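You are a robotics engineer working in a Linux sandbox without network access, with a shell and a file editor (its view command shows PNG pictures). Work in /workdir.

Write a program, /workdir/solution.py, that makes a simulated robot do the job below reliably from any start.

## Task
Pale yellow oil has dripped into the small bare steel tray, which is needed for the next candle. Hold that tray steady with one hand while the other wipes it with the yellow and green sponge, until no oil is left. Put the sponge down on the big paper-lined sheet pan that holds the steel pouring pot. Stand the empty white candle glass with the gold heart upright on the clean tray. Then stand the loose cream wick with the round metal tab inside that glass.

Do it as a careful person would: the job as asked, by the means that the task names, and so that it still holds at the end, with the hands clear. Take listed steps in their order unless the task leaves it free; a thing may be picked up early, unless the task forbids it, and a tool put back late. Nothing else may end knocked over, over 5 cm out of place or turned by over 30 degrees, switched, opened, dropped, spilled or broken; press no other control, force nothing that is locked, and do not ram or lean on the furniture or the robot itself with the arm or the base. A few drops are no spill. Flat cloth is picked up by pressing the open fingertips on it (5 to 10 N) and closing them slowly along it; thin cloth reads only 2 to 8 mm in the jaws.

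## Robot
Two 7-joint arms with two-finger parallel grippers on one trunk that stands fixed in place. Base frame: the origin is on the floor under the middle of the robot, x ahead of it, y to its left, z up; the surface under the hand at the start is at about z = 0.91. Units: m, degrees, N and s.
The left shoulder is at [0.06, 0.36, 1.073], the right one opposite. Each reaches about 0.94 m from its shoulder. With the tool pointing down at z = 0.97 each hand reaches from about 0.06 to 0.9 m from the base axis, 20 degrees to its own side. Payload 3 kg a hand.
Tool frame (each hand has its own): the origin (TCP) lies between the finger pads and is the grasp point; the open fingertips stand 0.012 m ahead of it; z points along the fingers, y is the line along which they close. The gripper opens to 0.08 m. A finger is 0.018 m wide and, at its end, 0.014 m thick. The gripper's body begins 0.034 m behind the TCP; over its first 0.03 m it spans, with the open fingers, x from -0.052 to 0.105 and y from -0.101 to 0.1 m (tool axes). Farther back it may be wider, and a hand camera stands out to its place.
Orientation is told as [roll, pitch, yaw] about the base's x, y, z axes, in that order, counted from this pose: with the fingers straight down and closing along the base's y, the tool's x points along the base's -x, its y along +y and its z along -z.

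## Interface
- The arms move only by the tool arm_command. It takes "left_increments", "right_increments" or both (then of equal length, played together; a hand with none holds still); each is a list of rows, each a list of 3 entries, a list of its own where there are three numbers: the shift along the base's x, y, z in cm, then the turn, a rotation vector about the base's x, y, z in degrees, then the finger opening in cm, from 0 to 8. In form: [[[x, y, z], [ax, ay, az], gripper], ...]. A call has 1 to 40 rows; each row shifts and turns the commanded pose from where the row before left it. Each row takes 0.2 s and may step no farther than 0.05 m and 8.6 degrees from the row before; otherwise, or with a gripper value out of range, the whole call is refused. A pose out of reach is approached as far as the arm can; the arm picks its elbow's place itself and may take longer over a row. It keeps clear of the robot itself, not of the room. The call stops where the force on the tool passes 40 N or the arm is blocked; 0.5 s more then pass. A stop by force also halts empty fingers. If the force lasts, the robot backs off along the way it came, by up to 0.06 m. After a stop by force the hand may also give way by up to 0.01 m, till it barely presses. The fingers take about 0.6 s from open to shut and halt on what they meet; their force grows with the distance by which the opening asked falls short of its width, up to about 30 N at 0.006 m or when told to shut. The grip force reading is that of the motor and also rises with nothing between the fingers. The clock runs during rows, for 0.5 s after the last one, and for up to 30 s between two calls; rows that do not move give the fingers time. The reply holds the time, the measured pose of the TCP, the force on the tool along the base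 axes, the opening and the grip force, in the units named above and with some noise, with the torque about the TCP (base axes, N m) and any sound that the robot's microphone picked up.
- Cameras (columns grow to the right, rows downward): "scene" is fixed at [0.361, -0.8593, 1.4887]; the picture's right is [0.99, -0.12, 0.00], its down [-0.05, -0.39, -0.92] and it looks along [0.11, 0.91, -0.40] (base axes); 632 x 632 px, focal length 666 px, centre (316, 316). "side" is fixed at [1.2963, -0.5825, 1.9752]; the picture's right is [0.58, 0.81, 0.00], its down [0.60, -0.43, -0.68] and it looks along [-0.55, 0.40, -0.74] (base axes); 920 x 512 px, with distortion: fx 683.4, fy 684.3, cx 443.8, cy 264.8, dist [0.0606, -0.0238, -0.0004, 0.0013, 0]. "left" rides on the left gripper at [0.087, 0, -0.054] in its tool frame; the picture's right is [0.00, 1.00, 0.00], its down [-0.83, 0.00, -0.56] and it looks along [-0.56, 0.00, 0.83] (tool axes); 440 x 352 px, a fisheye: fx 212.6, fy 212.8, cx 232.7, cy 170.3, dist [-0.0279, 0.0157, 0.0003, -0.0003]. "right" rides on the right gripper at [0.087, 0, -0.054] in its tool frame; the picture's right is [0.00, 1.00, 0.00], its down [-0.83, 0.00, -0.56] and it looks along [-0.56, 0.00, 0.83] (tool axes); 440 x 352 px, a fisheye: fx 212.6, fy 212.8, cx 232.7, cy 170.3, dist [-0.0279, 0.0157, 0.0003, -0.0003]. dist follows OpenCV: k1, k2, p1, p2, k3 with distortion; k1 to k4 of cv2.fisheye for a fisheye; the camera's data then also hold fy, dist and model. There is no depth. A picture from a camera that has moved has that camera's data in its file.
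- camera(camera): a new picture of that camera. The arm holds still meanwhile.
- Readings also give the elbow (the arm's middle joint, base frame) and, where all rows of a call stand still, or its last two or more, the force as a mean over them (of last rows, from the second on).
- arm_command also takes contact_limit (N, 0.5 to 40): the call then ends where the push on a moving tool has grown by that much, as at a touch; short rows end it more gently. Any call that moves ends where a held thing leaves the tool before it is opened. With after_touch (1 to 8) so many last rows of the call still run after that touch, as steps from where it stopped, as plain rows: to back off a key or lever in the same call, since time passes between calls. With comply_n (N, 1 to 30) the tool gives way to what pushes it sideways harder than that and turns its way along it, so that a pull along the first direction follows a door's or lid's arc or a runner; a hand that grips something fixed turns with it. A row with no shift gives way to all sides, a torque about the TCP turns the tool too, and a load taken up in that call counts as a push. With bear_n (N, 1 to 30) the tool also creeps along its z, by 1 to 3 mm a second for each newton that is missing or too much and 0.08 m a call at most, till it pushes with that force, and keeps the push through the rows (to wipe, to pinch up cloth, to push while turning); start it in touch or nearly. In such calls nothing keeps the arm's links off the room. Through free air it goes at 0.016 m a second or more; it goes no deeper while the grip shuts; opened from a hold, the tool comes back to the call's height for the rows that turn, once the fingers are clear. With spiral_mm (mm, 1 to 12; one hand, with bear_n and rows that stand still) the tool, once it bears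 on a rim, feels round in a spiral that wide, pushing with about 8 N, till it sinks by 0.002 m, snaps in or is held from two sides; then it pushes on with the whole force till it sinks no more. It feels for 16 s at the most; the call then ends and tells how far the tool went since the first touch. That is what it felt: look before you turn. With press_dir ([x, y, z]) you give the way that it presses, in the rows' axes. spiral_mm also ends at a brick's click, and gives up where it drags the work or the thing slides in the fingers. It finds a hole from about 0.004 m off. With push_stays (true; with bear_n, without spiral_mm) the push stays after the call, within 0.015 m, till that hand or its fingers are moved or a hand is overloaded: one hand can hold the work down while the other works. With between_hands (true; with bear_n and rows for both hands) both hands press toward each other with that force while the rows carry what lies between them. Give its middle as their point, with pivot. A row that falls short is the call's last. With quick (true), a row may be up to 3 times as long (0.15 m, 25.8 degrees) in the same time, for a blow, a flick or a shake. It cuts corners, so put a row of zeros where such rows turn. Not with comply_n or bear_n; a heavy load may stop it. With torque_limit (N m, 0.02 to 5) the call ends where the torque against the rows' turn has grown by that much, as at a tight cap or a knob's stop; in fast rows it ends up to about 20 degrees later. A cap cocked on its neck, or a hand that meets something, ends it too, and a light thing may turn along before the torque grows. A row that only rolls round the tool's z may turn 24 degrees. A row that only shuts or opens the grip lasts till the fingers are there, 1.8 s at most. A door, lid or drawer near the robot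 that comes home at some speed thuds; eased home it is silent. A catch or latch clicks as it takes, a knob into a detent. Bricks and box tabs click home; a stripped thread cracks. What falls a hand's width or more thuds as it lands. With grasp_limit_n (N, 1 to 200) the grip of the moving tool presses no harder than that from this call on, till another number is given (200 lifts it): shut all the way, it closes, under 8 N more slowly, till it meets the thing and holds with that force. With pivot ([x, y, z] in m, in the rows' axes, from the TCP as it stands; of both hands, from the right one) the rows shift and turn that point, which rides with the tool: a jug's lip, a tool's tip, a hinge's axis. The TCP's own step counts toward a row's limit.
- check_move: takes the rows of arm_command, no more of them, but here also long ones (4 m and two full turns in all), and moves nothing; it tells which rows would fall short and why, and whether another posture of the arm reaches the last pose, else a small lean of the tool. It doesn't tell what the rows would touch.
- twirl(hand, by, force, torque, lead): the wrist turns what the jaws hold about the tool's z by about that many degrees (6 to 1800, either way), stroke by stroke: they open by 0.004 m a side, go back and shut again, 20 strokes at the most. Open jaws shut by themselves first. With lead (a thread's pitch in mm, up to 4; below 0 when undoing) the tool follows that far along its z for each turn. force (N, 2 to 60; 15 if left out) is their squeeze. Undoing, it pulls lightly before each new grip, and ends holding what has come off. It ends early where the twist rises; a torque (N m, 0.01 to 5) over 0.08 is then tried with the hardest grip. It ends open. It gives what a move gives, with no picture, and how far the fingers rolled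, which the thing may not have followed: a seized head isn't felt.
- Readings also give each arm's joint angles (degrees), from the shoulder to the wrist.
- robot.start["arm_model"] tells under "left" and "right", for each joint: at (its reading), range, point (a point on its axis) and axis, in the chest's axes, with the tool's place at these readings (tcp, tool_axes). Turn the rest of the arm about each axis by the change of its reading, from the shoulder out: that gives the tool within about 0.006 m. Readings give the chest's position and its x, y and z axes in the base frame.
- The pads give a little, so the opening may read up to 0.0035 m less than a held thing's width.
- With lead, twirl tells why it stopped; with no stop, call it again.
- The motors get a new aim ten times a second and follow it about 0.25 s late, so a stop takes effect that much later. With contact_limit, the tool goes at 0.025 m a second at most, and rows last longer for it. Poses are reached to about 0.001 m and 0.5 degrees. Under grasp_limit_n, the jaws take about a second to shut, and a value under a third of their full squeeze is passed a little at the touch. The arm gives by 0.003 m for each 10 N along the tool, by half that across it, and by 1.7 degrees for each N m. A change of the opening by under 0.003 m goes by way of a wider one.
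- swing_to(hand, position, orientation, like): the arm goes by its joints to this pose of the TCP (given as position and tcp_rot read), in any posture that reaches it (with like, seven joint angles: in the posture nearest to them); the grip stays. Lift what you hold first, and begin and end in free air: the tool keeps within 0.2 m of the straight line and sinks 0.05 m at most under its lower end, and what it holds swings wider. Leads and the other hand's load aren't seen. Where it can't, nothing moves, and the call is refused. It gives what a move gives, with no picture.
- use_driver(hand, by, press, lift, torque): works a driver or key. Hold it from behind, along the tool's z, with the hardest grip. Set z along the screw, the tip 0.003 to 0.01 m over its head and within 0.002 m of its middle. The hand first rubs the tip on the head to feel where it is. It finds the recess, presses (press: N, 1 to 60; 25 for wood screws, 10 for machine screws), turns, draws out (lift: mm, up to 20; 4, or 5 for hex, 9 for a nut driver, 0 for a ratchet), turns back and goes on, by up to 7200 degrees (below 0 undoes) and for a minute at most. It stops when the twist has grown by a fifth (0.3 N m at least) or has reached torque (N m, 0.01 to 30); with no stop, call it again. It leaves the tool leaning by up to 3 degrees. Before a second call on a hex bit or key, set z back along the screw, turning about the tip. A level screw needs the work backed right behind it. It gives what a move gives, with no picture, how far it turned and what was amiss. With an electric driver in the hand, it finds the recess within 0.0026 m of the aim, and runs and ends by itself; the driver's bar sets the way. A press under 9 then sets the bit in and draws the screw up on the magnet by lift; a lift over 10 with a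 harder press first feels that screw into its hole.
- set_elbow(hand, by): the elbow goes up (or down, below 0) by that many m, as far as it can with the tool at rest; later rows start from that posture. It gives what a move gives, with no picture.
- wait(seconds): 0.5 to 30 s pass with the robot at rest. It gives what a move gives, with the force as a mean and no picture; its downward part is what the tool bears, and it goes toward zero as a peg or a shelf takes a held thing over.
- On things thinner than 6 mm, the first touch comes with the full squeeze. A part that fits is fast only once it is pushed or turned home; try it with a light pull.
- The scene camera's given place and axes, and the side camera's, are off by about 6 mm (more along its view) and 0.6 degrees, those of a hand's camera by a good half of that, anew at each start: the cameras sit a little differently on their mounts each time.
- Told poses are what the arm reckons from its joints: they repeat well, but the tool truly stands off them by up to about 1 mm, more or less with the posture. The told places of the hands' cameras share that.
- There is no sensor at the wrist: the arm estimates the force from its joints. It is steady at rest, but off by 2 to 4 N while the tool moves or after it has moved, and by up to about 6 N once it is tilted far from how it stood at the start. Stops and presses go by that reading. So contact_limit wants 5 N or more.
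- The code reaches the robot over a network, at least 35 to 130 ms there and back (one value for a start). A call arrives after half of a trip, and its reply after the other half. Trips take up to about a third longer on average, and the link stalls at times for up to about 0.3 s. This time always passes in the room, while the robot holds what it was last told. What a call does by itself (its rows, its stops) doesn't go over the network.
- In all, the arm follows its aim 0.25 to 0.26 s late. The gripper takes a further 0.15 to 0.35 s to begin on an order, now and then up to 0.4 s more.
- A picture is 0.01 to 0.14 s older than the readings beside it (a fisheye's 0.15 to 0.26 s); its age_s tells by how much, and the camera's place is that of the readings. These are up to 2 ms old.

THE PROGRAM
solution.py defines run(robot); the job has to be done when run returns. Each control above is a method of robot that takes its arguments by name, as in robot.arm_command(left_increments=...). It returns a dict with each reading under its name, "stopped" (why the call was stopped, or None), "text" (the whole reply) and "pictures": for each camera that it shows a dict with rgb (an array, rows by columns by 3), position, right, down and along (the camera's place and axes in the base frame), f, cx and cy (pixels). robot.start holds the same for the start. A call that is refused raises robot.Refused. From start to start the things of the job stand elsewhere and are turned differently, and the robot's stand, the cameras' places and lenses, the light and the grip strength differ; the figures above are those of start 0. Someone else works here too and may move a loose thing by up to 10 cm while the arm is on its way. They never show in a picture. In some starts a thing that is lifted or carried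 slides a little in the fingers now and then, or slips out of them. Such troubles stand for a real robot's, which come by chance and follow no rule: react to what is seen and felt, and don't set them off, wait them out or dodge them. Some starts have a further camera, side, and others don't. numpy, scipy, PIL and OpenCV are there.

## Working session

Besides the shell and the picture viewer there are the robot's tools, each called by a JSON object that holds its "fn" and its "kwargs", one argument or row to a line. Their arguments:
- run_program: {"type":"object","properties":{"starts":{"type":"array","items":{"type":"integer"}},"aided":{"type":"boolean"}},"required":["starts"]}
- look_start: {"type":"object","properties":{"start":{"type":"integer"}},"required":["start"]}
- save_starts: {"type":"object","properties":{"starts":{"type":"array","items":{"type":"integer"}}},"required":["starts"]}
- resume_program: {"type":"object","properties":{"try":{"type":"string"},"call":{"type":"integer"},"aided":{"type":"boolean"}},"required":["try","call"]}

Start 0 reads:
time_s: 0.0
left_position: [0.5166, 0.2843, 1.2151]
left_tcp_rot: [0.0, 0.0, 0.0]
left_wrist_force: [0.0, 0.0, 0.0]
left_moment: [0.0, 0.0, 0.0]
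left_grip_width: 0.0799
left_finger_force: 0.0
left_joint angles: [3.6, -17.8, 4.9, 116.5, 1.5, 81.3, 8.1]
left_elbow: [0.0409, 0.354, 1.399]
right_position: [0.5165, -0.1772, 1.2815]
right_tcp_rot: [0.0, 0.0, 0.0]
right_wrist_force: [0.0, 0.0, 0.0]
right_moment: [0.0, 0.0, 0.0]
right_grip_width: 0.0799
right_finger_force: 0.1
right_joint angles: [14.5, -10.9, 6.3, 99.8, 1.2, 91.1, 20.8]
right_elbow: [0.0779, -0.346, 1.399]
chest position: [-0.0, -0.0, 1.0729]
chest axes: [[1.0, -0.0002, 0.0], [0.0002, 1.0, 0.0], [0.0, 0.0, 1.0]]
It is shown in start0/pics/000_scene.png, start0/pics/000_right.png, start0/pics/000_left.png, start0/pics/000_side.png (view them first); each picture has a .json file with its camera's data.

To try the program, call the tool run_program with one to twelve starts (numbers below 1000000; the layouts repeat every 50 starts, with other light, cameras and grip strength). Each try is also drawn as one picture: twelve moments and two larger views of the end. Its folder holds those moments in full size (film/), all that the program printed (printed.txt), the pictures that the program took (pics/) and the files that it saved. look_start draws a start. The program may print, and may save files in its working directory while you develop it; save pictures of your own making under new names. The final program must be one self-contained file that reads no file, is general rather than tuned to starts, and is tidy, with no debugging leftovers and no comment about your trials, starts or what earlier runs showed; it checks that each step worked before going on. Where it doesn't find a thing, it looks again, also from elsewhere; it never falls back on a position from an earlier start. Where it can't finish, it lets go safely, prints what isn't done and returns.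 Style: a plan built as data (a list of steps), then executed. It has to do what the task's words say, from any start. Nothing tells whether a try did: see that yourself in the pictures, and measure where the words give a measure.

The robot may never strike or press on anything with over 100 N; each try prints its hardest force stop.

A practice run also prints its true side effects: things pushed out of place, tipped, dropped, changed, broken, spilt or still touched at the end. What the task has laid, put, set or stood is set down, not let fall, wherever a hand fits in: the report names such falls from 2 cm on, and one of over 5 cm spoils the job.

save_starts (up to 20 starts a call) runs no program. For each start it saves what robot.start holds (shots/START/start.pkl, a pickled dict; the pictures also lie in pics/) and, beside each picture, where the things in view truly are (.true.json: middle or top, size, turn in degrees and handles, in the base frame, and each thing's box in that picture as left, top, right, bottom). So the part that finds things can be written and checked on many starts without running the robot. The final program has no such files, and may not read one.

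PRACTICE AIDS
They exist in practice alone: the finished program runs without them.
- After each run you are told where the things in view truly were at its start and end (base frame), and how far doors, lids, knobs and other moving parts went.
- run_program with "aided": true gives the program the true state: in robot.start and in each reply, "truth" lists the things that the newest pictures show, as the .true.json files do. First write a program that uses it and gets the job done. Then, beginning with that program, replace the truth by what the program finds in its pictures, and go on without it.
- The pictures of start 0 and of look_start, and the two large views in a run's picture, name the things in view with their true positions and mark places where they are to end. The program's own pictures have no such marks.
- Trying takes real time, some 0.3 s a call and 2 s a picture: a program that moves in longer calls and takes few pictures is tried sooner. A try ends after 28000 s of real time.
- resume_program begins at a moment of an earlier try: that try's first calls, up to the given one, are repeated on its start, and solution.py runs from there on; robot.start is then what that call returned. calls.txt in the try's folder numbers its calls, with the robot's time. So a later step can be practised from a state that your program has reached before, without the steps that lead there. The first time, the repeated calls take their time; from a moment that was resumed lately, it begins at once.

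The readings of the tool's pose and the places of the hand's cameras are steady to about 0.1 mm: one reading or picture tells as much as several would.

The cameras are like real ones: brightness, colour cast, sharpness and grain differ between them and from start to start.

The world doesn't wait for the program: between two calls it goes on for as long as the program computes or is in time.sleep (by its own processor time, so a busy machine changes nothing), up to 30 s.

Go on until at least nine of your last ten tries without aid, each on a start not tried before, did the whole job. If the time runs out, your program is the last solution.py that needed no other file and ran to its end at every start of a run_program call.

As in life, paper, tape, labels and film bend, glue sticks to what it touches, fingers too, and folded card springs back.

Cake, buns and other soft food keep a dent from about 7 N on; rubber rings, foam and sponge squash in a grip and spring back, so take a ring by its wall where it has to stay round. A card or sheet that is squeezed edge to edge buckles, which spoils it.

```bash
cd /workdir; ls -laR . | head -60; cat start0/pics/*.json; nproc; free -g; python3 -c "import numpy, scipy, cv2, PIL; print(numpy.__version__, scipy.__version__, cv2.__version__, PIL.__version__)"; pip list 2>/dev/null
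```

```text
.:
total 16
drwxr-xr-x  4 agent agent 4096 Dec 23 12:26 .
drwxr-xr-x 22 root  root  4096 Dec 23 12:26 ..
drwxr-xr-x  2 agent agent 4096 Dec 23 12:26 pics
drwxr-xr-x  3 agent agent 4096 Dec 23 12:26 start0

./pics:
total 8
drwxr-xr-x 2 agent agent 4096 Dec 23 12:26 .
drwxr-xr-x 4 agent agent 4096 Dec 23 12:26 ..

./start0:
total 12
drwxr-xr-x 3 agent agent 4096 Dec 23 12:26 .
drwxr-xr-x 4 agent agent 4096 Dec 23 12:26 ..
drwxr-xr-x 2 agent agent 4096 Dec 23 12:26 pics

./start0/pics:
total 1828
drwxr-xr-x 2 agent agent   4096 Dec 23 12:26 .
drwxr-xr-x 3 agent agent   4096 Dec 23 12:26 ..
-rw-r--r-- 1 agent agent    272 Jan  1  1970 000_left.json
-rw-r--r-- 1 agent agent 235196 Jan  1  1970 000_left.png
-rw-r--r-- 1 agent agent    272 Jan  1  1970 000_right.json
-rw-r--r-- 1 agent agent 238784 Jan  1  1970 000_right.png
-rw-r--r-- 1 agent agent    197 Jan  1  1970 000_scene.json
-rw-r--r-- 1 agent agent 582971 Jan  1  1970 000_scene.png
-rw-r--r-- 1 agent agent    276 Jan  1  1970 000_side.json
-rw-r--r-- 1 agent agent 779830 Jan  1  1970 000_side.png
{"position": [0.4291, 0.2853, 1.2684], "right": [0.0004, 1.0, 0.0003], "down": [0.8277, -0.0005, 0.5612], "along": [0.5612, 0.0001, -0.8277], "f": 212.6, "cx": 232.7, "cy": 170.3, "fy": 212.8, "dist": [-0.0279, 0.0157, 0.0003, -0.0003], "model": "fisheye", "age_s": 0.211}{"position": [0.4299, -0.1779, 1.336], "right": [0.001, 1.0, 0.0002], "down": [0.8282, -0.0009, 0.5604], "along": [0.5604, -0.0004, -0.8282], "f": 212.6, "cx": 232.7, "cy": 170.3, "fy": 212.8, "dist": [-0.0279, 0.0157, 0.0003, -0.0003], "model": "fisheye", "age_s": 0.193}{"position": [0.361, -0.8593, 1.4887], "right": [0.9929, -0.119, 0.0], "down": [-0.0471, -0.3929, -0.9184], "along": [0.1093, 0.9118, -0.3957], "f": 666.5, "cx": 316.0, "cy": 316.0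, "age_s": 0.039}{"position": [1.2963, -0.5825, 1.9752], "right": [0.5834, 0.8122, 0.0], "down": [0.5975, -0.4292, -0.6773], "along": [-0.5501, 0.3952, -0.7357], "f": 683.4, "cx": 443.8, "cy": 264.8, "fy": 684.3, "dist": [0.0606, -0.0238, -0.0004, 0.0013, 0], "model": "radial", "age_s": 0.03}2
               total        used        free      shared  buff/cache   available
Mem:               3           0           3           0           0           3
Swap:              0           0           0
2.3.5 1.16.1 4.12.0 12.3.0
```

View /workdir/start0/pics/000_scene.png

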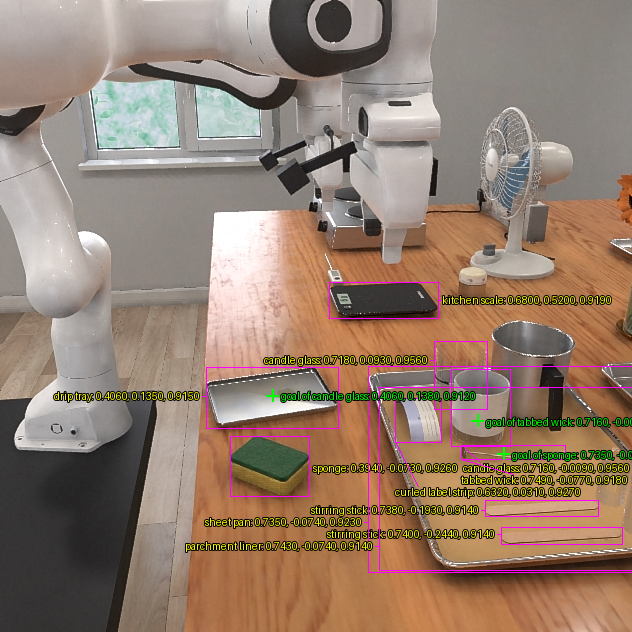

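View /workdir/start0/pics/000_side.png

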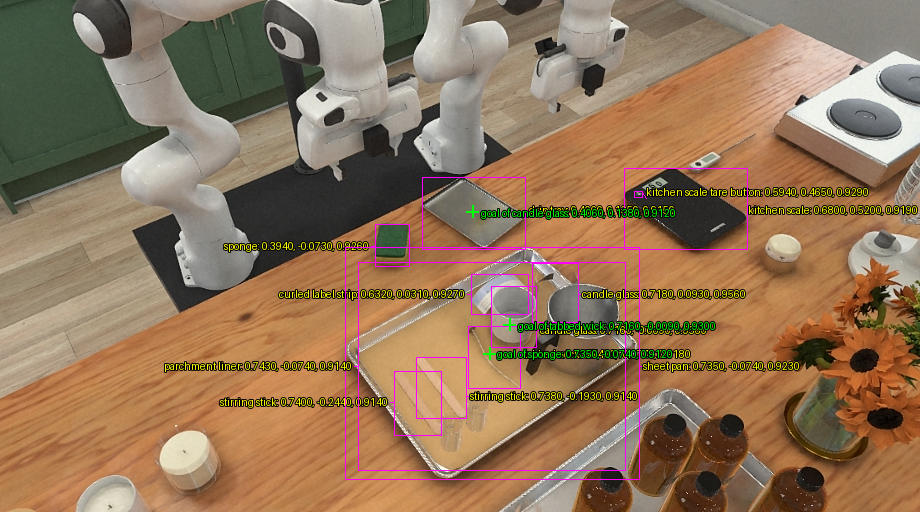

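View /workdir/start0/pics/000_left.png

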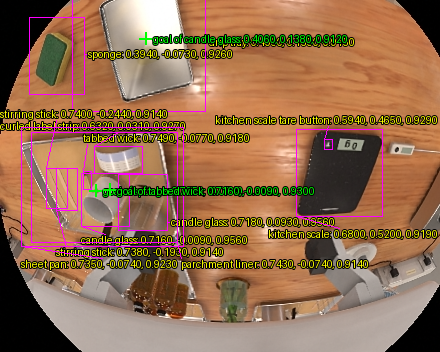

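View /workdir/start0/pics/000_right.png

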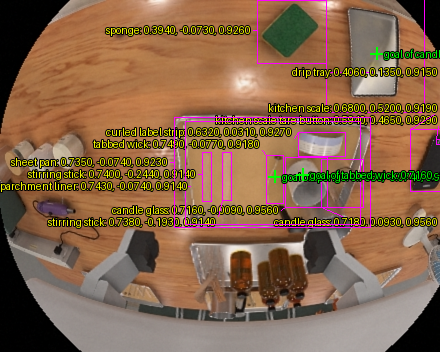

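{"fn": "save_starts", "kwargs": {
  "starts": [0,1,2,3,4,5,6,7,8,9,10,11,12,13,14,15,16,17,18,19]
}}

```text
shots/0: start.pkl, pics/000_scene.true.json, pics/000_right.true.json, pics/000_left.true.json, pics/000_side.true.json
shots/1: start.pkl, pics/000_scene.true.json, pics/000_right.true.json, pics/000_left.true.json, pics/000_side.true.json
shots/2: start.pkl, pics/000_scene.true.json, pics/000_right.true.json, pics/000_left.true.json, pics/000_side.true.json
shots/3: start.pkl, pics/000_scene.true.json, pics/000_right.true.json, pics/000_left.true.json, pics/000_side.true.json
shots/4: start.pkl, pics/000_scene.true.json, pics/000_right.true.json, pics/000_left.true.json, pics/000_side.true.json
shots/5: start.pkl, pics/000_scene.true.json, pics/000_right.true.json, pics/000_left.true.json, pics/000_side.true.json
shots/6: start.pkl, pics/000_scene.true.json, pics/000_right.true.json, pics/000_left.true.json, pics/000_side.true.json
shots/7: start.pkl, pics/000_scene.true.json, pics/000_right.true.json, pics/000_left.true.json, pics/000_side.true.json
shots/8: start.pkl, pics/000_scene.true.json, pics/000_right.true.json, pics/000_left.true.json, pics/000_side.true.json
shots/9: start.pkl, pics/000_scene.true.json, pics/000_right.true.json, pics/000_left.true.json, pics/000_side.true.json
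shots/10: start.pkl, pics/000_scene.true.json, pics/000_right.true.json, pics/000_left.true.json, pics/000_side.true.json
shots/11: start.pkl, pics/000_scene.true.json, pics/000_right.true.json, pics/000_left.true.json, pics/000_side.true.json
shots/12: start.pkl, pics/000_scene.true.json, pics/000_right.true.json, pics/000_left.true.json, pics/000_side.true.json
shots/13: start.pkl, pics/000_scene.true.json, pics/000_right.true.json, pics/000_left.true.json, pics/000_side.true.json
shots/14: start.pkl, pics/000_scene.true.json, pics/000_right.true.json, pics/000_left.true.json, pics/000_side.true.json
shots/15: start.pkl, pics/000_scene.true.json, pics/000_right.true.json, pics/000_left.true.json, pics/000_side.true.json
shots/16: start.pkl, pics/000_scene.true.json, pics/000_right.true.json, pics/000_left.true.json, pics/000_side.true.json
shots/17: start.pkl, pics/000_scene.true.json, pics/000_right.true.json, pics/000_left.true.json, pics/000_side.true.json
shots/18: start.pkl, pics/000_scene.true.json, pics/000_right.true.json, pics/000_left.true.json, pics/000_side.true.json
shots/19: start.pkl, pics/000_scene.true.json, pics/000_right.true.json, pics/000_left.true.json, pics/000_side.true.json
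```

{"fn": "save_starts", "kwargs": {
  "starts": [20,21,22,23,24,25,26,27,28,29]
}}

```text
shots/20: start.pkl, pics/000_scene.true.json, pics/000_right.true.json, pics/000_left.true.json, pics/000_side.true.json
shots/21: start.pkl, pics/000_scene.true.json, pics/000_right.true.json, pics/000_left.true.json, pics/000_side.true.json
shots/22: start.pkl, pics/000_scene.true.json, pics/000_right.true.json, pics/000_left.true.json, pics/000_side.true.json
shots/23: start.pkl, pics/000_scene.true.json, pics/000_right.true.json, pics/000_left.true.json, pics/000_side.true.json
shots/24: start.pkl, pics/000_scene.true.json, pics/000_right.true.json, pics/000_left.true.json, pics/000_side.true.json
shots/25: start.pkl, pics/000_scene.true.json, pics/000_right.true.json, pics/000_left.true.json, pics/000_side.true.json
shots/26: start.pkl, pics/000_scene.true.json, pics/000_right.true.json, pics/000_left.true.json, pics/000_side.true.json
shots/27: start.pkl, pics/000_scene.true.json, pics/000_right.true.json, pics/000_left.true.json, pics/000_side.true.json
shots/28: start.pkl, pics/000_scene.true.json, pics/000_right.true.json, pics/000_left.true.json, pics/000_side.true.json
shots/29: start.pkl, pics/000_scene.true.json, pics/000_right.true.json, pics/000_left.true.json, pics/000_side.true.json
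```

```bash
cd /workdir; ls -R shots/0 shots/5; for c in scene left; do python3 -m json.tool --compact shots/0/pics/000_$c.true.json; done; python3 -c "
import pickle
s=pickle.load(open('shots/0/start.pkl','rb'))
for k,v in s.items():
    if k=='pictures':
        for c,p in v.items(): print(c,{a:(b.shape if a=='rgb' else b) for a,b in p.items()})
    else: print(k,v)
"
```

```text
shots/0:
pics
start.pkl

shots/0/pics:
000_left.json
000_left.png
000_left.true.json
000_right.json
000_right.png
000_right.true.json
000_scene.json
000_scene.png
000_scene.true.json
000_side.json
000_side.png
000_side.true.json

shots/5:
pics
start.pkl

shots/5/pics:
000_left.json
000_left.png
000_left.true.json
000_right.json
000_right.png
000_right.true.json
000_scene.json
000_scene.png
000_scene.true.json
000_side.json
000_side.png
000_side.true.json
{"time_s":0.0,"things":[{"name":"sponge","centre":[0.394,-0.073,0.926],"corners":[[0.448,-0.078,0.913],[0.378,-0.022,0.913],[0.34,-0.068,0.913],[0.41,-0.125,0.927]],"top_z":0.942,"box":[230,436,309,496]},{"name":"drip tray","centre":[0.406,0.135,0.915],"size":[0.2,0.14,0.011],"yaw":9.0,"tilt":0,"foot_top_z":[0.91,0.921],"box":[206,367,338,428]},{"name":"front sheet pan","top":[0.735,-0.074,0.912],"size":[0.4,0.28],"yaw":-91.0},{"name":"candle glass","centre":[0.716,-0.009,0.956],"size":[0.081,0.08,0.087],"yaw":-91.0,"tilt":0,"foot_top_z":[0.913,1.0],"box":[451,369,510,446]},{"name":"drip tray","top":[0.406,0.138,0.912],"size":[0.18,0.128],"yaw":9.0},{"name":"tabbed wick","centre":[0.749,-0.077,0.918],"size":[0.027,0.019,0.153],"yaw":-91.0,"tilt":93,"foot_top_z":[0.904,0.932],"box":[461,445,565,459]},{"name":"kitchen scale tare button","centre":[0.594,0.465,0.929],"handles":[[0.594,0.465,0.931]],"moves":"slides","axis":[0.0,0.0,-1.0],"now":-0.0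,"shut_open":[0.0,0.002]},{"name":"candle glass","centre":[0.718,0.093,0.956],"size":[0.081,0.08,0.087],"yaw":-91.0,"tilt":0,"foot_top_z":[0.913,1.0],"box":[434,341,487,409]},{"name":"curled label strip","centre":[0.632,0.031,0.927],"size":[0.115,0.046,0.029],"yaw":-91.0,"tilt":0,"foot_top_z":[0.913,0.941],"box":[395,398,441,442]},{"name":"kitchen scale","centre":[0.68,0.52,0.919],"size":[0.17,0.22,0.018],"yaw":-90.0,"tilt":0,"foot_top_z":[0.91,0.928],"box":[329,282,438,318]},{"name":"stirring stick","centre":[0.738,-0.193,0.914],"size":[0.15,0.018,0.002],"yaw":-2.0,"tilt":0,"foot_top_z":[0.913,0.915],"box":[485,500,598,516]},{"name":"stirring stick","centre":[0.74,-0.244,0.914],"size":[0.15,0.018,0.002],"yaw":-3.0,"tilt":0,"foot_top_z":[0.913,0.915],"box":[501,527,622,544]},{"name":"sheet pan","centre":[0.735,-0.074,0.923],"size":[0.455,0.33,0.027],"yaw":-91.0,"tilt":0,"foot_top_z":[0.91,0.937],"box":[368,366,632,572]},{"name":"parchment liner","centre":[0.743,-0.074,0.914],"corners":[[0.889,-0.263,0.932],[0.89,0.115,0.923],[0.59,0.137,0.913],[0.585,-0.281,0.913]],"top_z":0.932,"own_corners":[[0.59,0.137,0.913],[0.585,-0.281,0.913],[0.889,-0.263,0.932],[0.893,0.111,0.93]],"lies_open":1.0,"box":[379,387,632,570]}]}
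{"time_s":0.0,"things":[{"name":"sponge","centre":[0.394,-0.073,0.926],"corners":[[0.448,-0.078,0.913],[0.378,-0.022,0.913],[0.34,-0.068,0.913],[0.41,-0.125,0.927]],"top_z":0.942,"box":[29,17,84,94]},{"name":"drip tray","centre":[0.406,0.135,0.915],"size":[0.2,0.14,0.011],"yaw":9.0,"tilt":0,"foot_top_z":[0.91,0.921],"box":[72,-28,205,111]},{"name":"front sheet pan","top":[0.735,-0.074,0.912],"size":[0.4,0.28],"yaw":-91.0},{"name":"candle glass","centre":[0.716,-0.009,0.956],"size":[0.081,0.08,0.087],"yaw":-91.0,"tilt":0,"foot_top_z":[0.913,1.0],"box":[81,173,129,226]},{"name":"drip tray","top":[0.406,0.138,0.912],"size":[0.18,0.128],"yaw":9.0},{"name":"tabbed wick","centre":[0.749,-0.077,0.918],"size":[0.027,0.019,0.153],"yaw":-91.0,"tilt":93,"foot_top_z":[0.904,0.932],"box":[83,171,91,189]},{"name":"kitchen scale tare button","centre":[0.594,0.465,0.929],"handles":[[0.594,0.465,0.931]],"moves":"slides","axis":[0.0,0.0,-1.0],"now":-0.0,"shut_open":[0.0,0.002],"box":[324,139,332,149]},{"name":"candle glass","centre":[0.718,0.093,0.956],"size":[0.081,0.08,0.087],"yaw":-91.0,"tilt":0,"foot_top_z":[0.913,1.0],"box":[118,174,167,230]},{"name":"curled label strip","centre":[0.632,0.031,0.927],"size":[0.115,0.046,0.029],"yaw":-91.0,"tilt":0,"foot_top_z":[0.913,0.941],"box":[94,146,142,173]},{"name":"kitchen scale","centre":[0.68,0.52,0.919],"size":[0.17,0.22,0.018],"yaw":-90.0,"tilt":0,"foot_top_z":[0.91,0.928],"box":[296,129,382,216]},{"name":"stirring stick","centre":[0.738,-0.193,0.914],"size":[0.15,0.018,0.002],"yaw":-2.0,"tilt":0,"foot_top_z":[0.913,0.915],"box":[56,168,77,210]},{"name":"stirring stick","centre":[0.74,-0.244,0.914],"size":[0.15,0.018,0.002],"yaw":-3.0,"tilt":0,"foot_top_z":[0.913,0.915],"box":[46,168,67,208]},{"name":"sheet pan","centre":[0.735,-0.074,0.923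],"size":[0.455,0.33,0.027],"yaw":-91.0,"tilt":0,"foot_top_z":[0.91,0.937],"box":[21,127,183,246]},{"name":"parchment liner","centre":[0.743,-0.074,0.914],"corners":[[0.889,-0.263,0.932],[0.89,0.115,0.923],[0.59,0.137,0.913],[0.585,-0.281,0.913]],"top_z":0.932,"own_corners":[[0.59,0.137,0.913],[0.585,-0.281,0.913],[0.889,-0.263,0.932],[0.893,0.111,0.93]],"lies_open":1.0,"box":[31,132,177,242]}]}
stopped None
text time_s: 0.0
left_position: [0.5166, 0.2843, 1.2151]
left_tcp_rot: [0.0, 0.0, 0.0]
left_wrist_force: [0.0, 0.0, 0.0]
left_moment: [0.0, 0.0, 0.0]
left_grip_width: 0.0799
left_finger_force: 0.0
left_joint angles: [3.6, -17.8, 4.9, 116.5, 1.5, 81.3, 8.1]
left_elbow: [0.0409, 0.354, 1.399]
right_position: [0.5165, -0.1772, 1.2815]
right_tcp_rot: [0.0, 0.0, 0.0]
right_wrist_force: [0.0, 0.0, 0.0]
right_moment: [0.0, 0.0, 0.0]
right_grip_width: 0.0799
right_finger_force: 0.1
right_joint angles: [14.5, -10.9, 6.3, 99.8, 1.2, 91.1, 20.8]
right_elbow: [0.0779, -0.346, 1.399]
chest position: [-0.0, -0.0, 1.0729]
chest axes: [[1.0, -0.0002, 0.0], [0.0002, 1.0, 0.0], [0.0, 0.0, 1.0]]
time_s 0.0
left_position [0.5166, 0.2843, 1.2151]
left_tcp_rot [0.0, 0.0, 0.0]
left_wrist_force [0.0, 0.0, 0.0]
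left_moment [0.0, 0.0, 0.0]
left_grip_width 0.0799
left_finger_force 0.0
left_joint angles [3.6, -17.8, 4.9, 116.5, 1.5, 81.3, 8.1]
left_elbow [0.0409, 0.354, 1.399]
right_position [0.5165, -0.1772, 1.2815]
right_tcp_rot [0.0, 0.0, 0.0]
right_wrist_force [0.0, 0.0, 0.0]
right_moment [0.0, 0.0, 0.0]
right_grip_width 0.0799
right_finger_force 0.1
right_joint angles [14.5, -10.9, 6.3, 99.8, 1.2, 91.1, 20.8]
right_elbow [0.0779, -0.346, 1.399]
chest position [-0.0, -0.0, 1.0729]
chest axes [[1.0, -0.0002, 0.0], [0.0002, 1.0, 0.0], [0.0, 0.0, 1.0]]
scene {'position': array([ 0.361 , -0.8593,  1.4887]), 'right': array([ 0.9929, -0.119 ,  0.    ]), 'down': array([-0.0471, -0.3929, -0.9184]), 'along': array([ 0.1093,  0.9118, -0.3957]), 'f': 666.5, 'cx': 316.0, 'cy': 316.0, 'age_s': 0.039, 'rgb': (632, 632, 3)}
right {'position': array([ 0.4299, -0.1779,  1.336 ]), 'right': array([1.e-03, 1.e+00, 2.e-04]), 'down': array([ 0.8282, -0.0009,  0.5604]), 'along': array([ 5.604e-01, -4.000e-04, -8.282e-01]), 'f': 212.6, 'cx': 232.7, 'cy': 170.3, 'fy': 212.8, 'dist': array([-0.0279,  0.0157,  0.0003, -0.0003]), 'model': 'fisheye', 'age_s': 0.193, 'rgb': (352, 440, 3)}
left {'position': array([0.4291, 0.2853, 1.2684]), 'right': array([4.e-04, 1.e+00, 3.e-04]), 'down': array([ 8.277e-01, -5.000e-04,  5.612e-01]), 'along': array([ 5.612e-01,  1.000e-04, -8.277e-01]), 'f': 212.6, 'cx': 232.7, 'cy': 170.3, 'fy': 212.8, 'dist': array([-0.0279,  0.0157,  0.0003, -0.0003]), 'model': 'fisheye', 'age_s': 0.211, 'rgb': (352, 440, 3)}
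side {'position': array([ 1.2963, -0.5825,  1.9752]), 'right': array([0.5834, 0.8122, 0.    ]), 'down': array([ 0.5975, -0.4292, -0.6773]), 'along': array([-0.5501,  0.3952, -0.7357]), 'f': 683.4, 'cx': 443.8, 'cy': 264.8, 'fy': 684.3, 'dist': array([ 0.0606, -0.0238, -0.0004,  0.0013,  0.    ]), 'model': 'radial', 'age_s': 0.03, 'rgb': (512, 920, 3)}
arm_model {'left': {'at': [3.63, -17.81, 4.93, 116.48, 1.52, 81.26, 8.1], 'range': [[-164.0, 164.0], [-99.0, 99.0], [-164.0, 164.0], [6.0, 174.0], [-164.0, 164.0], [-33.0, 179.0], [-209.0, 119.0]], 'point': [[0.06, 0.36, 0.0], [0.06, 0.36, 0.0], [-0.0365, 0.3661, 0.3009], [0.0412, 0.3541, 0.326], [0.4291, 0.2967, 0.3492], [0.4291, 0.2967, 0.3492], [0.5162, 0.2843, 0.2422]], 'axis': [[0.0, 0.0, -1.0], [0.0633, 0.998, 0.0], [0.3052, -0.0194, -0.9521], [0.1447, 0.9891, 0.0263], [-0.9786, 0.1391, 0.1518], [0.1408, 0.99, 0.0], [-0.0001, 0.0, 1.0]], 'slides': [False, False, False, False, False, False, False], 'tcp': [0.5162, 0.2843, 0.1422], 'tool_axes': [[-1.0, -0.0001, -0.0001], [-0.0001, 1.0, 0.0], [0.0001, 0.0, -1.0]]}, 'right': {'at': [14.55, -10.93, 6.34, 99.79, 1.19, 91.12, 20.83], 'range': [[-164.0, 164.0], [-99.0, 99.0], [-164.0, 164.0], [6.0, 174.0], [-164.0, 164.0], [-33.0, 179.0], [-209.0, 119.0]], 'point': [[0.06, -0.36, 0.0], [0.06, -0.36, 0.0], [0.002, -0.375, 0.3103], [0.0776, -0.346, 0.3258], [0.4345, -0.2086, 0.4154], [0.4345, -0.2086, 0.4154], [0.5167, -0.1774, 0.3084]], 'axis': [[0.0, 0.0, 1.0], [-0.2512, 0.9679, 0.0], [-0.1835, -0.0476, 0.9819], [-0.3546, 0.9348, -0.021], [0.9347, 0.355, 0.0187], [-0.3551, 0.9348, -0.0001], [-0.0007, -0.0004, -1.0]], 'slides': [False, False, False, False, False, False, False], 'tcp': [0.5166, -0.1774, 0.2084], 'tool_axes': [[-1.0, 0.0006, 0.0007], [0.0006, 1.0, -0.0004], [-0.0007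, -0.0004, -1.0]]}}
```

```bash
cd /workdir; cat > summ.py <<'E'
import json,pickle,glob,os,sys
for s in sorted(int(os.path.basename(d)) for d in glob.glob('shots/*')):
    st=pickle.load(open(f'shots/{s}/start.pkl','rb'))
    T={}
    for f in glob.glob(f'shots/{s}/pics/*.true.json'):
        for t in json.load(open(f))['things']:
            k=(t['name'],tuple(t.get('centre',t.get('top'))))
            T[k]=t
    print('==',s,list(st['pictures']),st['left_position'],st['right_position'],st['chest position'],st['pictures']['scene']['position'],st['pictures']['scene']['f'], st['pictures']['scene']['rgb'].shape, st['pictures']['left']['rgb'].shape, st['pictures']['left']['f'])
    for k,t in sorted(T.items()):
        if 'top' in t or 'button' in k[0] or 'liner' in k[0] or 'scale' in k[0]: continue
        print('   ',k,t.get('size'),t.get('yaw'),t.get('tilt'),t.get('foot_top_z'),t.get('corners',''))
E
python3 summ.py | head -150
python3 - <<'E'
import cv2,numpy as np
for k in range(2):
    ims=[cv2.resize(cv2.imread(f'/workdir/shots/{s}/pics/000_scene.png'),(632,632)) for s in range(6*k,6*k+6)]
    cv2.imwrite(f'/tmp/m{k}.png',np.vstack([np.hstack(ims[:3]),np.hstack(ims[3:])]))
E
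```

```text
== 0 ['scene', 'right', 'left', 'side'] [0.5166, 0.2843, 1.2151] [0.5165, -0.1772, 1.2815] [-0.0, -0.0, 1.0729] [ 0.361  -0.8593  1.4887] 666.5 (632, 632, 3) (352, 440, 3) 212.6
    ('candle glass', (0.716, -0.009, 0.956)) [0.081, 0.08, 0.087] -91.0 0 [0.913, 1.0] 
    ('candle glass', (0.718, 0.093, 0.956)) [0.081, 0.08, 0.087] -91.0 0 [0.913, 1.0] 
    ('curled label strip', (0.632, 0.031, 0.927)) [0.115, 0.046, 0.029] -91.0 0 [0.913, 0.941] 
    ('drip tray', (0.406, 0.135, 0.915)) [0.2, 0.14, 0.011] 9.0 0 [0.91, 0.921] 
    ('sheet pan', (0.735, -0.074, 0.923)) [0.455, 0.33, 0.027] -91.0 0 [0.91, 0.937] 
    ('sponge', (0.394, -0.073, 0.926)) None None None None [[0.448, -0.078, 0.913], [0.378, -0.022, 0.913], [0.34, -0.068, 0.913], [0.41, -0.125, 0.927]]
    ('stirring stick', (0.738, -0.193, 0.914)) [0.15, 0.018, 0.002] -2.0 0 [0.913, 0.915] 
    ('stirring stick', (0.74, -0.244, 0.914)) [0.15, 0.018, 0.002] -3.0 0 [0.913, 0.915] 
    ('tabbed wick', (0.749, -0.077, 0.918)) [0.027, 0.019, 0.153] -91.0 93 [0.904, 0.932] 
== 1 ['scene', 'right', 'left', 'side'] [0.5822, 0.2671, 1.2253] [0.6045, -0.2072, 1.2129] [0.0001, -0.0, 1.073] [0.2369 1.1132 1.626 ] 868.2 (632, 632, 3) (352, 440, 3) 212.6
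    ('beaker', (0.934, -0.186, 0.947)) [0.038, 0.037, 0.068] 95.0 0 [0.913, 0.981] 
    ('beaker', (0.938, -0.243, 0.947)) [0.038, 0.037, 0.068] 95.0 0 [0.913, 0.981] 
    ('candle glass', (0.816, -0.009, 0.956)) [0.081, 0.08, 0.087] -91.0 0 [0.913, 1.0] 
    ('candle glass', (0.818, 0.093, 0.956)) [0.081, 0.08, 0.087] -91.0 0 [0.913, 1.0] 
    ('curled label strip', (0.732, 0.031, 0.927)) [0.115, 0.046, 0.029] -91.0 0 [0.913, 0.941] 
    ('drip tray', (0.52, 0.13, 0.915)) [0.2, 0.14, 0.011] -90.0 0 [0.91, 0.921] 
    ('label drawer', (0.587, 0.28, 0.829)) None None None None 
    ('sheet pan', (0.835, -0.074, 0.923)) [0.455, 0.33, 0.027] -91.0 0 [0.91, 0.937] 
    ('sponge', (0.569, -0.128, 0.926)) None None None None [[0.616, -0.102, 0.913], [0.527, -0.095, 0.927], [0.522, -0.154, 0.913], [0.611, -0.162, 0.913]]
    ('stirring stick', (0.838, -0.193, 0.914)) [0.15, 0.018, 0.002] -2.0 0 [0.913, 0.915] 
    ('stirring stick', (0.84, -0.244, 0.914)) [0.15, 0.018, 0.002] -3.0 0 [0.913, 0.915] 
    ('tabbed wick', (0.849, -0.077, 0.918)) [0.027, 0.019, 0.153] -91.0 93 [0.904, 0.932] 
== 2 ['scene', 'right', 'left', 'side'] [0.4719, 0.1129, 1.3139] [0.5295, -0.2947, 1.2408] [0.0001, 0.0, 1.073] [0.2292 0.7701 1.4601] 746.6 (632, 632, 3) (352, 440, 3) 212.6
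    ('beaker', (0.834, -0.236, 0.947)) [0.038, 0.037, 0.068] 95.0 0 [0.913, 0.981] 
    ('beaker', (0.838, -0.293, 0.947)) [0.038, 0.037, 0.068] 95.0 0 [0.913, 0.981] 
    ('candle glass', (0.716, -0.059, 0.956)) [0.081, 0.08, 0.087] -91.0 0 [0.913, 1.0] 
    ('curled label strip', (0.632, -0.019, 0.927)) [0.115, 0.046, 0.029] -91.0 0 [0.913, 0.941] 
    ('drip tray', (0.42, 0.08, 0.915)) [0.2, 0.14, 0.011] -90.0 0 [0.91, 0.921] 
    ('sheet pan', (0.735, -0.124, 0.923)) [0.455, 0.33, 0.027] -91.0 0 [0.91, 0.937] 
    ('sponge', (0.364, -0.146, 0.926)) None None None None [[0.414, -0.166, 0.927], [0.363, -0.092, 0.913], [0.314, -0.126, 0.927], [0.365, -0.2, 0.939]]
    ('stirring stick', (0.738, -0.243, 0.914)) [0.15, 0.018, 0.002] -2.0 0 [0.913, 0.915] 
    ('stirring stick', (0.74, -0.294, 0.914)) [0.15, 0.018, 0.002] -3.0 0 [0.913, 0.915] 
    ('tabbed wick', (0.749, -0.127, 0.918)) [0.027, 0.019, 0.153] -91.0 93 [0.904, 0.932] 
== 3 ['scene', 'right', 'left', 'side'] [0.4787, 0.2647, 1.229] [0.5596, -0.2624, 1.3006] [-0.0001, -0.0, 1.0732] [1.4323 0.0753 1.4796] 868.2 (632, 632, 3) (352, 440, 3) 212.6
    ('candle glass', (0.766, -0.009, 0.956)) [0.081, 0.08, 0.087] -91.0 0 [0.913, 1.0] 
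    ('candle glass', (0.768, 0.093, 0.956)) [0.081, 0.08, 0.087] -91.0 0 [0.913, 1.0] 
    ('curled label strip', (0.682, 0.031, 0.927)) [0.115, 0.046, 0.029] -91.0 0 [0.913, 0.941] 
    ('drip tray', (0.452, 0.125, 0.915)) [0.2, 0.14, 0.011] 179.0 0 [0.91, 0.921] 
    ('sponge', (0.511, -0.031, 0.926)) None None None None [[0.556, -0.06, 0.927], [0.555, 0.0, 0.913], [0.466, -0.002, 0.913], [0.467, -0.062, 0.913]]
    ('tabbed wick', (0.799, -0.077, 0.918)) [0.027, 0.019, 0.153] -91.0 93 [0.904, 0.932] 
== 4 ['scene', 'right', 'left', 'side'] [0.6246, 0.2442, 1.2148] [0.6012, -0.1869, 1.2634] [0.0001, 0.0001, 1.073] [1.4292 0.0177 1.3299] 688.3 (632, 632, 3) (352, 440, 3) 212.6
    ('beaker', (0.834, -0.186, 0.947)) [0.038, 0.037, 0.068] 95.0 0 [0.913, 0.981] 
    ('beaker', (0.838, -0.243, 0.947)) [0.038, 0.037, 0.068] 95.0 0 [0.913, 0.981] 
    ('candle glass', (0.716, -0.009, 0.956)) [0.081, 0.08, 0.087] -91.0 0 [0.913, 1.0] 
    ('candle glass', (0.718, 0.093, 0.956)) [0.081, 0.08, 0.087] -91.0 0 [0.913, 1.0] 
    ('curled label strip', (0.632, 0.031, 0.927)) [0.115, 0.046, 0.029] -91.0 0 [0.913, 0.941] 
    ('drip tray', (0.415, 0.118, 0.915)) [0.2, 0.14, 0.011] -122.0 0 [0.91, 0.921] 
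    ('pouring pot', (0.819, 0.03, 0.972)) [0.176, 0.117, 0.119] 89.0 0 [0.913, 1.032] 
    ('sheet pan', (0.735, -0.074, 0.923)) [0.455, 0.33, 0.027] -91.0 0 [0.91, 0.937] 
    ('sponge', (0.465, -0.134, 0.926)) None None None None [[0.517, -0.12, 0.927], [0.472, -0.081, 0.913], [0.413, -0.148, 0.913], [0.458, -0.188, 0.913]]
    ('stirring stick', (0.738, -0.193, 0.914)) [0.15, 0.018, 0.002] -2.0 0 [0.913, 0.915] 
    ('stirring stick', (0.74, -0.244, 0.914)) [0.15, 0.018, 0.002] -3.0 0 [0.913, 0.915] 
    ('tabbed wick', (0.749, -0.077, 0.918)) [0.027, 0.019, 0.153] -91.0 93 [0.904, 0.932] 
== 5 ['scene', 'right', 'left', 'side'] [0.5537, 0.2202, 1.2951] [0.6107, -0.2383, 1.26] [0.0, 0.0, 1.073] [ 0.6886 -0.9288  1.3723] 639.2 (632, 632, 3) (352, 440, 3) 212.6
    ('beaker', (0.884, -0.186, 0.947)) [0.038, 0.037, 0.068] 95.0 0 [0.913, 0.981] 
    ('beaker', (0.888, -0.243, 0.947)) [0.038, 0.037, 0.068] 95.0 0 [0.913, 0.981] 
    ('candle glass', (0.766, -0.009, 0.956)) [0.081, 0.08, 0.087] -91.0 0 [0.913, 1.0] 
    ('candle glass', (0.768, 0.093, 0.956)) [0.081, 0.08, 0.087] -91.0 0 [0.913, 1.0] 
    ('curled label strip', (0.682, 0.031, 0.927)) [0.115, 0.046, 0.029] -91.0 0 [0.913, 0.941] 
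    ('drip tray', (0.47, 0.13, 0.915)) [0.2, 0.14, 0.011] -90.0 0 [0.91, 0.921] 
    ('sheet pan', (0.785, -0.074, 0.923)) [0.455, 0.33, 0.027] -91.0 0 [0.91, 0.937] 
    ('sponge', (0.402, -0.112, 0.926)) None None None None [[0.455, -0.101, 0.927], [0.412, -0.059, 0.913], [0.349, -0.123, 0.913], [0.392, -0.165, 0.913]]
    ('stirring stick', (0.788, -0.193, 0.914)) [0.15, 0.018, 0.002] -2.0 0 [0.913, 0.915] 
    ('stirring stick', (0.79, -0.244, 0.914)) [0.15, 0.018, 0.002] -3.0 0 [0.913, 0.915] 
    ('tabbed wick', (0.799, -0.077, 0.918)) [0.027, 0.019, 0.153] -91.0 93 [0.904, 0.932] 
== 6 ['scene', 'right', 'left', 'side'] [0.4976, 0.1446, 1.309] [0.5362, -0.2229, 1.3173] [0.0, -0.0001, 1.0729] [0.2257 0.7847 1.3922] 797.9 (632, 632, 3) (352, 440, 3) 212.6
    ('candle glass', (0.716, -0.059, 0.956)) [0.081, 0.08, 0.087] -91.0 0 [0.913, 1.0] 
    ('candle glass', (0.718, 0.043, 0.956)) [0.081, 0.08, 0.087] -91.0 0 [0.913, 1.0] 
    ('curled label strip', (0.632, -0.019, 0.927)) [0.115, 0.046, 0.029] -91.0 0 [0.913, 0.941] 
    ('drip tray', (0.423, 0.095, 0.915)) [0.2, 0.14, 0.011] 157.0 0 [0.91, 0.921] 
    ('sponge', (0.403, -0.249, 0.926)) None None None None [[0.44, -0.288, 0.913], [0.425, -0.2, 0.927], [0.366, -0.21, 0.913], [0.381, -0.298, 0.913]]
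    ('tabbed wick', (0.749, -0.127, 0.918)) [0.027, 0.019, 0.153] -91.0 93 [0.904, 0.932] 
== 7 ['scene', 'right', 'left', 'side'] [0.5178, 0.2894, 1.3115] [0.5675, -0.2327, 1.2801] [0.0, 0.0, 1.0729] [ 0.3862 -0.8628  1.406 ] 626.5 (632, 632, 3) (352, 440, 3) 212.6
    ('candle glass', (0.766, 0.041, 0.956)) [0.081, 0.08, 0.087] -91.0 0 [0.913, 1.0] 
    ('drip tray', (0.472, 0.196, 0.915)) [0.2, 0.14, 0.011] -173.0 0 [0.91, 0.921] 
    ('sponge', (0.41, -0.086, 0.926)) None None None None [[0.462, -0.073, 0.913], [0.379, -0.042, 0.927], [0.358, -0.099, 0.913], [0.442, -0.13, 0.913]]
    ('stirring stick', (0.788, -0.143, 0.914)) [0.15, 0.018, 0.002] -2.0 0 [0.913, 0.915] 
    ('stirring stick', (0.79, -0.194, 0.914)) [0.15, 0.018, 0.002] -3.0 0 [0.913, 0.915] 
    ('tabbed wick', (0.799, -0.027, 0.918)) [0.027, 0.019, 0.153] -91.0 93 [0.904, 0.932] 
== 8 ['scene', 'right', 'left', 'side'] [0.6331, 0.154, 1.2409] [0.503, -0.2866, 1.2133] [0.0002, 0.0001, 1.0729] [ 0.9377 -0.8532  1.4586] 706.0 (632, 632, 3) (352, 440, 3) 212.6
    ('candle glass', (0.766, -0.059, 0.956)) [0.081, 0.08, 0.087] -91.0 0 [0.913, 1.0] 
    ('candle glass', (0.768, 0.043, 0.956)) [0.081, 0.08, 0.087] -91.0 0 [0.913, 1.0] 
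    ('curled label strip', (0.682, -0.019, 0.927)) [0.115, 0.046, 0.029] -91.0 0 [0.913, 0.941] 
    ('drip tray', (0.462, 0.078, 0.915)) [0.2, 0.14, 0.011] -108.0 0 [0.91, 0.921] 
    ('pouring pot', (0.869, -0.02, 0.972)) [0.176, 0.117, 0.119] 89.0 0 [0.913, 1.032] 
    ('sheet pan', (0.785, -0.124, 0.923)) [0.455, 0.33, 0.027] -91.0 0 [0.91, 0.937] 
    ('sponge', (0.538, -0.232, 0.926)) None None None None [[0.587, -0.254, 0.913], [0.54, -0.178, 0.913], [0.489, -0.21, 0.927], [0.536, -0.286, 0.939]]
    ('stirring stick', (0.788, -0.243, 0.914)) [0.15, 0.018, 0.002] -2.0 0 [0.913, 0.915] 
    ('stirring stick', (0.79, -0.294, 0.914)) [0.15, 0.018, 0.002] -3.0 0 [0.913, 0.915] 
    ('tabbed wick', (0.799, -0.127, 0.918)) [0.027, 0.019, 0.153] -91.0 93 [0.904, 0.932] 
== 9 ['scene', 'right', 'left', 'side'] [0.6179, 0.2365, 1.2249] [0.5843, -0.2663, 1.274] [-0.0001, 0.0001, 1.073] [ 1.2797 -0.6115  1.4105] 664.7 (632, 632, 3) (352, 440, 3) 212.6
    ('candle glass', (0.816, -0.009, 0.956)) [0.081, 0.08, 0.087] -91.0 0 [0.913, 1.0] 
    ('candle glass', (0.818, 0.093, 0.956)) [0.081, 0.08, 0.087] -91.0 0 [0.913, 1.0] 
    ('curled label strip', (0.732, 0.031, 0.927)) [0.115, 0.046, 0.029] -91.0 0 [0.913, 0.941] 
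    ('drip tray', (0.538, 0.128, 0.915)) [0.2, 0.14, 0.011] -5.0 0 [0.91, 0.921] 
    ('pouring pot', (0.919, 0.03, 0.972)) [0.176, 0.117, 0.119] 89.0 0 [0.913, 1.032] 
    ('sponge', (0.426, -0.095, 0.926)) None None None None [[0.472, -0.123, 0.913], [0.469, -0.063, 0.927], [0.38, -0.067, 0.939], [0.383, -0.127, 0.939]]
    ('stirring stick', (0.838, -0.193, 0.914)) [0.15, 0.018, 0.002] -2.0 0 [0.913, 0.915] 
    ('stirring stick', (0.84, -0.244, 0.914)) [0.15, 0.018, 0.002] -3.0 0 [0.913, 0.915] 
    ('tabbed wick', (0.849, -0.077, 0.918)) [0.027, 0.019, 0.153] -91.0 93 [0.904, 0.932] 
== 10 ['scene', 'right', 'left', 'side'] [0.6065, 0.2216, 1.2769] [0.5706, -0.2123, 1.2197] [0.0, -0.0001, 1.073] [ 0.2852 -0.8515  1.4181] 717.9 (632, 632, 3) (352, 440, 3) 212.6
    ('beaker', (0.884, -0.186, 0.947)) [0.038, 0.037, 0.068] 95.0 0 [0.913, 0.981] 
    ('beaker', (0.888, -0.243, 0.947)) [0.038, 0.037, 0.068] 95.0 0 [0.913, 0.981] 
    ('candle glass', (0.766, -0.009, 0.956)) [0.081, 0.08, 0.087] -91.0 0 [0.913, 1.0] 
    ('candle glass', (0.768, 0.093, 0.956)) [0.081, 0.08, 0.087] -91.0 0 [0.913, 1.0] 
    ('curled label strip', (0.682, 0.031, 0.927)) [0.115, 0.046, 0.029] -91.0 0 [0.913, 0.941] 
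    ('drip tray', (0.47, 0.13, 0.915)) [0.2, 0.14, 0.011] -90.0 0 [0.91, 0.921] 
    ('pouring pot', (0.869, 0.03, 0.972)) [0.176, 0.117, 0.119] 89.0 0 [0.913, 1.032] 
    ('sheet pan', (0.785, -0.074, 0.923)) [0.455, 0.33, 0.027] -91.0 0 [0.91, 0.937] 
    ('sponge', (0.481, -0.039, 0.926)) None None None None [[0.535, -0.043, 0.913], [0.464, 0.012, 0.913], [0.427, -0.035, 0.913], [0.498, -0.09, 0.927]]
    ('stirring stick', (0.788, -0.193, 0.914)) [0.15, 0.018, 0.002] -2.0 0 [0.913, 0.915] 
    ('stirring stick', (0.79, -0.244, 0.914)) [0.15, 0.018, 0.002] -3.0 0 [0.913, 0.915] 
    ('tabbed wick', (0.799, -0.077, 0.918)) [0.027, 0.019, 0.153] -91.0 93 [0.904, 0.932] 
== 11 ['scene', 'right', 'left', 'side'] [0.5596, 0.3392, 1.2878] [0.4702, -0.12, 1.2988] [0.0, -0.0001, 1.0733] [ 0.8944 -0.7688  1.507 ] 651.9 (632, 632, 3) (352, 440, 3) 212.6
    ('candle glass', (0.816, 0.041, 0.956)) [0.081, 0.08, 0.087] -91.0 0 [0.913, 1.0] 
    ('drip tray', (0.52, 0.18, 0.915)) [0.2, 0.14, 0.011] -90.0 0 [0.91, 0.921] 
    ('sponge', (0.481, -0.128, 0.926)) None None None None [[0.535, -0.133, 0.939], [0.506, -0.08, 0.913], [0.427, -0.124, 0.913], [0.456, -0.176, 0.927]]
    ('tabbed wick', (0.849, -0.027, 0.918)) [0.027, 0.019, 0.153] -91.0 93 [0.904, 0.932] 
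== 12 ['scene', 'right', 'left', 'side'] [0.5377, 0.2223, 1.236] [0.4787, -0.1994, 1.218] [0.0, 0.0002, 1.0728] [1.4627 0.0024 1.3678] 767.3 (632, 632, 3) (352, 440, 3) 212.6
    ('candle glass', (0.766, 0.041, 0.956)) [0.081, 0.08, 0.087] -91.0 0 [0.913, 1.0] 
    ('candle glass', (0.768, 0.143, 0.956)) [0.081, 0.08, 0.087] -91.0 0 [0.913, 1.0] 
    ('curled label strip', (0.682, 0.081, 0.927)) [0.115, 0.046, 0.029] -91.0 0 [0.913, 0.941] 
    ('drip tray', (0.47, 0.18, 0.915)) [0.2, 0.14, 0.011] -90.0 0 [0.91, 0.921] 
    ('pouring pot', (0.869, 0.08, 0.972)) [0.176, 0.117, 0.119] 89.0 0 [0.913, 1.032] 
    ('sponge', (0.438, -0.128, 0.926)) None None None None [[0.47, -0.085, 0.939], [0.411, -0.082, 0.913], [0.406, -0.171, 0.913], [0.465, -0.174, 0.913]]
    ('stirring stick', (0.788, -0.143, 0.914)) [0.15, 0.018, 0.002] -2.0 0 [0.913, 0.915] 
    ('stirring stick', (0.79, -0.194, 0.914)) [0.15, 0.018, 0.002] -3.0 0 [0.913, 0.915] 
    ('tabbed wick', (0.799, -0.027, 0.918)) [0.027, 0.019, 0.153] -91.0 93 [0.904, 0.932] 
== 13 ['scene', 'right', 'left', 'side'] [0.5168, 0.2551, 1.3029] [0.5091, -0.2303, 1.3131] [0.0, 0.0, 1.073] [ 1.3922 -0.5022  1.3013] 669.9 (632, 632, 3) (352, 440, 3) 212.6
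    ('candle glass', (0.816, -0.009, 0.956)) [0.081, 0.08, 0.087] -91.0 0 [0.913, 1.0] 
    ('drip tray', (0.52, 0.13, 0.915)) [0.2, 0.14, 0.011] -90.0 0 [0.91, 0.921] 
    ('sponge', (0.453, -0.045, 0.926)) None None None None [[0.506, -0.037, 0.927], [0.425, 0.001, 0.913], [0.4, -0.053, 0.927], [0.481, -0.091, 0.939]]
    ('tabbed wick', (0.849, -0.077, 0.918)) [0.027, 0.019, 0.153] -91.0 93 [0.904, 0.932] 
== 14 ['scene', 'right', 'left', 'side'] [0.5456, 0.2343, 1.2412] [0.5139, -0.2701, 1.2712] [0.0, -0.0001, 1.0731] [ 1.3507 -0.5045  1.3817] 669.9 (632, 632, 3) (352, 440, 3) 212.6
    ('candle glass', (0.766, -0.059, 0.956)) [0.081, 0.08, 0.087] -91.0 0 [0.913, 1.0] 
    ('candle glass', (0.768, 0.043, 0.956)) [0.081, 0.08, 0.087] -91.0 0 [0.913, 1.0] 
    ('curled label strip', (0.682, -0.019, 0.927)) [0.115, 0.046, 0.029] -91.0 0 [0.913, 0.941] 
    ('drip tray', (0.47, 0.08, 0.915)) [0.2, 0.14, 0.011] -90.0 0 [0.91, 0.921] 
    ('sponge', (0.434, -0.251, 0.926)) None None None None [[0.474, -0.215, 0.927], [0.416, -0.2, 0.913], [0.394, -0.287, 0.913], [0.452, -0.302, 0.913]]
    ('tabbed wick', (0.799, -0.127, 0.918)) [0.027, 0.019, 0.153] -91.0 93 [0.904, 0.932] 
== 15 ['scene', 'right', 'left', 'side'] [0.4613, 0.2624, 1.2331] [0.4732, -0.108, 1.2346] [0.0, -0.0001, 1.0731] [ 0.152  -0.7484  1.4273] 732.4 (632, 632, 3) (352, 440, 3) 212.6
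    ('candle glass', (0.766, 0.041, 0.956)) [0.081, 0.08, 0.087] -91.0 0 [0.913, 1.0] 
    ('candle glass', (0.768, 0.143, 0.956)) [0.081, 0.08, 0.087] -91.0 0 [0.913, 1.0] 
    ('curled label strip', (0.682, 0.081, 0.927)) [0.115, 0.046, 0.029] -91.0 0 [0.913, 0.941] 
    ('drip tray', (0.486, 0.172, 0.915)) [0.2, 0.14, 0.011] 126.0 0 [0.91, 0.921] 
    ('label drawer', (0.537, 0.33, 0.829)) None None None None 
    ('sponge', (0.452, -0.108, 0.926)) None None None None [[0.503, -0.124, 0.913], [0.447, -0.054, 0.913], [0.401, -0.092, 0.913], [0.457, -0.162, 0.939]]
    ('tabbed wick', (0.799, -0.027, 0.918)) [0.027, 0.019, 0.153] -91.0 93 [0.904, 0.932] 
== 16 ['scene', 'right', 'left', 'side'] [0.5798, 0.3112, 1.2697] [0.5774, -0.2431, 1.2934] [-0.0001, -0.0, 1.073] [ 1.3488 -0.2916  1.4568] 809.5 (632, 632, 3) (352, 440, 3) 212.6Traceback (most recent call last):
  File "/workdir/summ.py", line 9, in <module>
    print('==',s,list(st['pictures']),st['left_position'],st['right_position'],st['chest position'],st['pictures']['scene']['position'],st['pictures']['scene']['f'], st['pictures']['scene']['rgb'].shape, st['pictures']['left']['rgb'].shape, st['pictures']['left']['f'])
    ~~~~~^^^^^^^^^^^^^^^^^^^^^^^^^^^^^^^^^^^^^^^^^^^^^^^^^^^^^^^^^^^^^^^^^^^^^^^^^^^^^^^^^^^^^^^^^^^^^^^^^^^^^^^^^^^^^^^^^^^^^^^^^^^^^^^^^^^^^^^^^^^^^^^^^^^^^^^^^^^^^^^^^^^^^^^^^^^^^^^^^^^^^^^^^^^^^^^^^^^^^^^^^^^^^^^^^^^^^^^^^^^^^^^^^^^^^^^^^^^^^^^^^^^^^^^^^^^^^^^^^^^^
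BrokenPipeError: [Errno 32] Broken pipe
```

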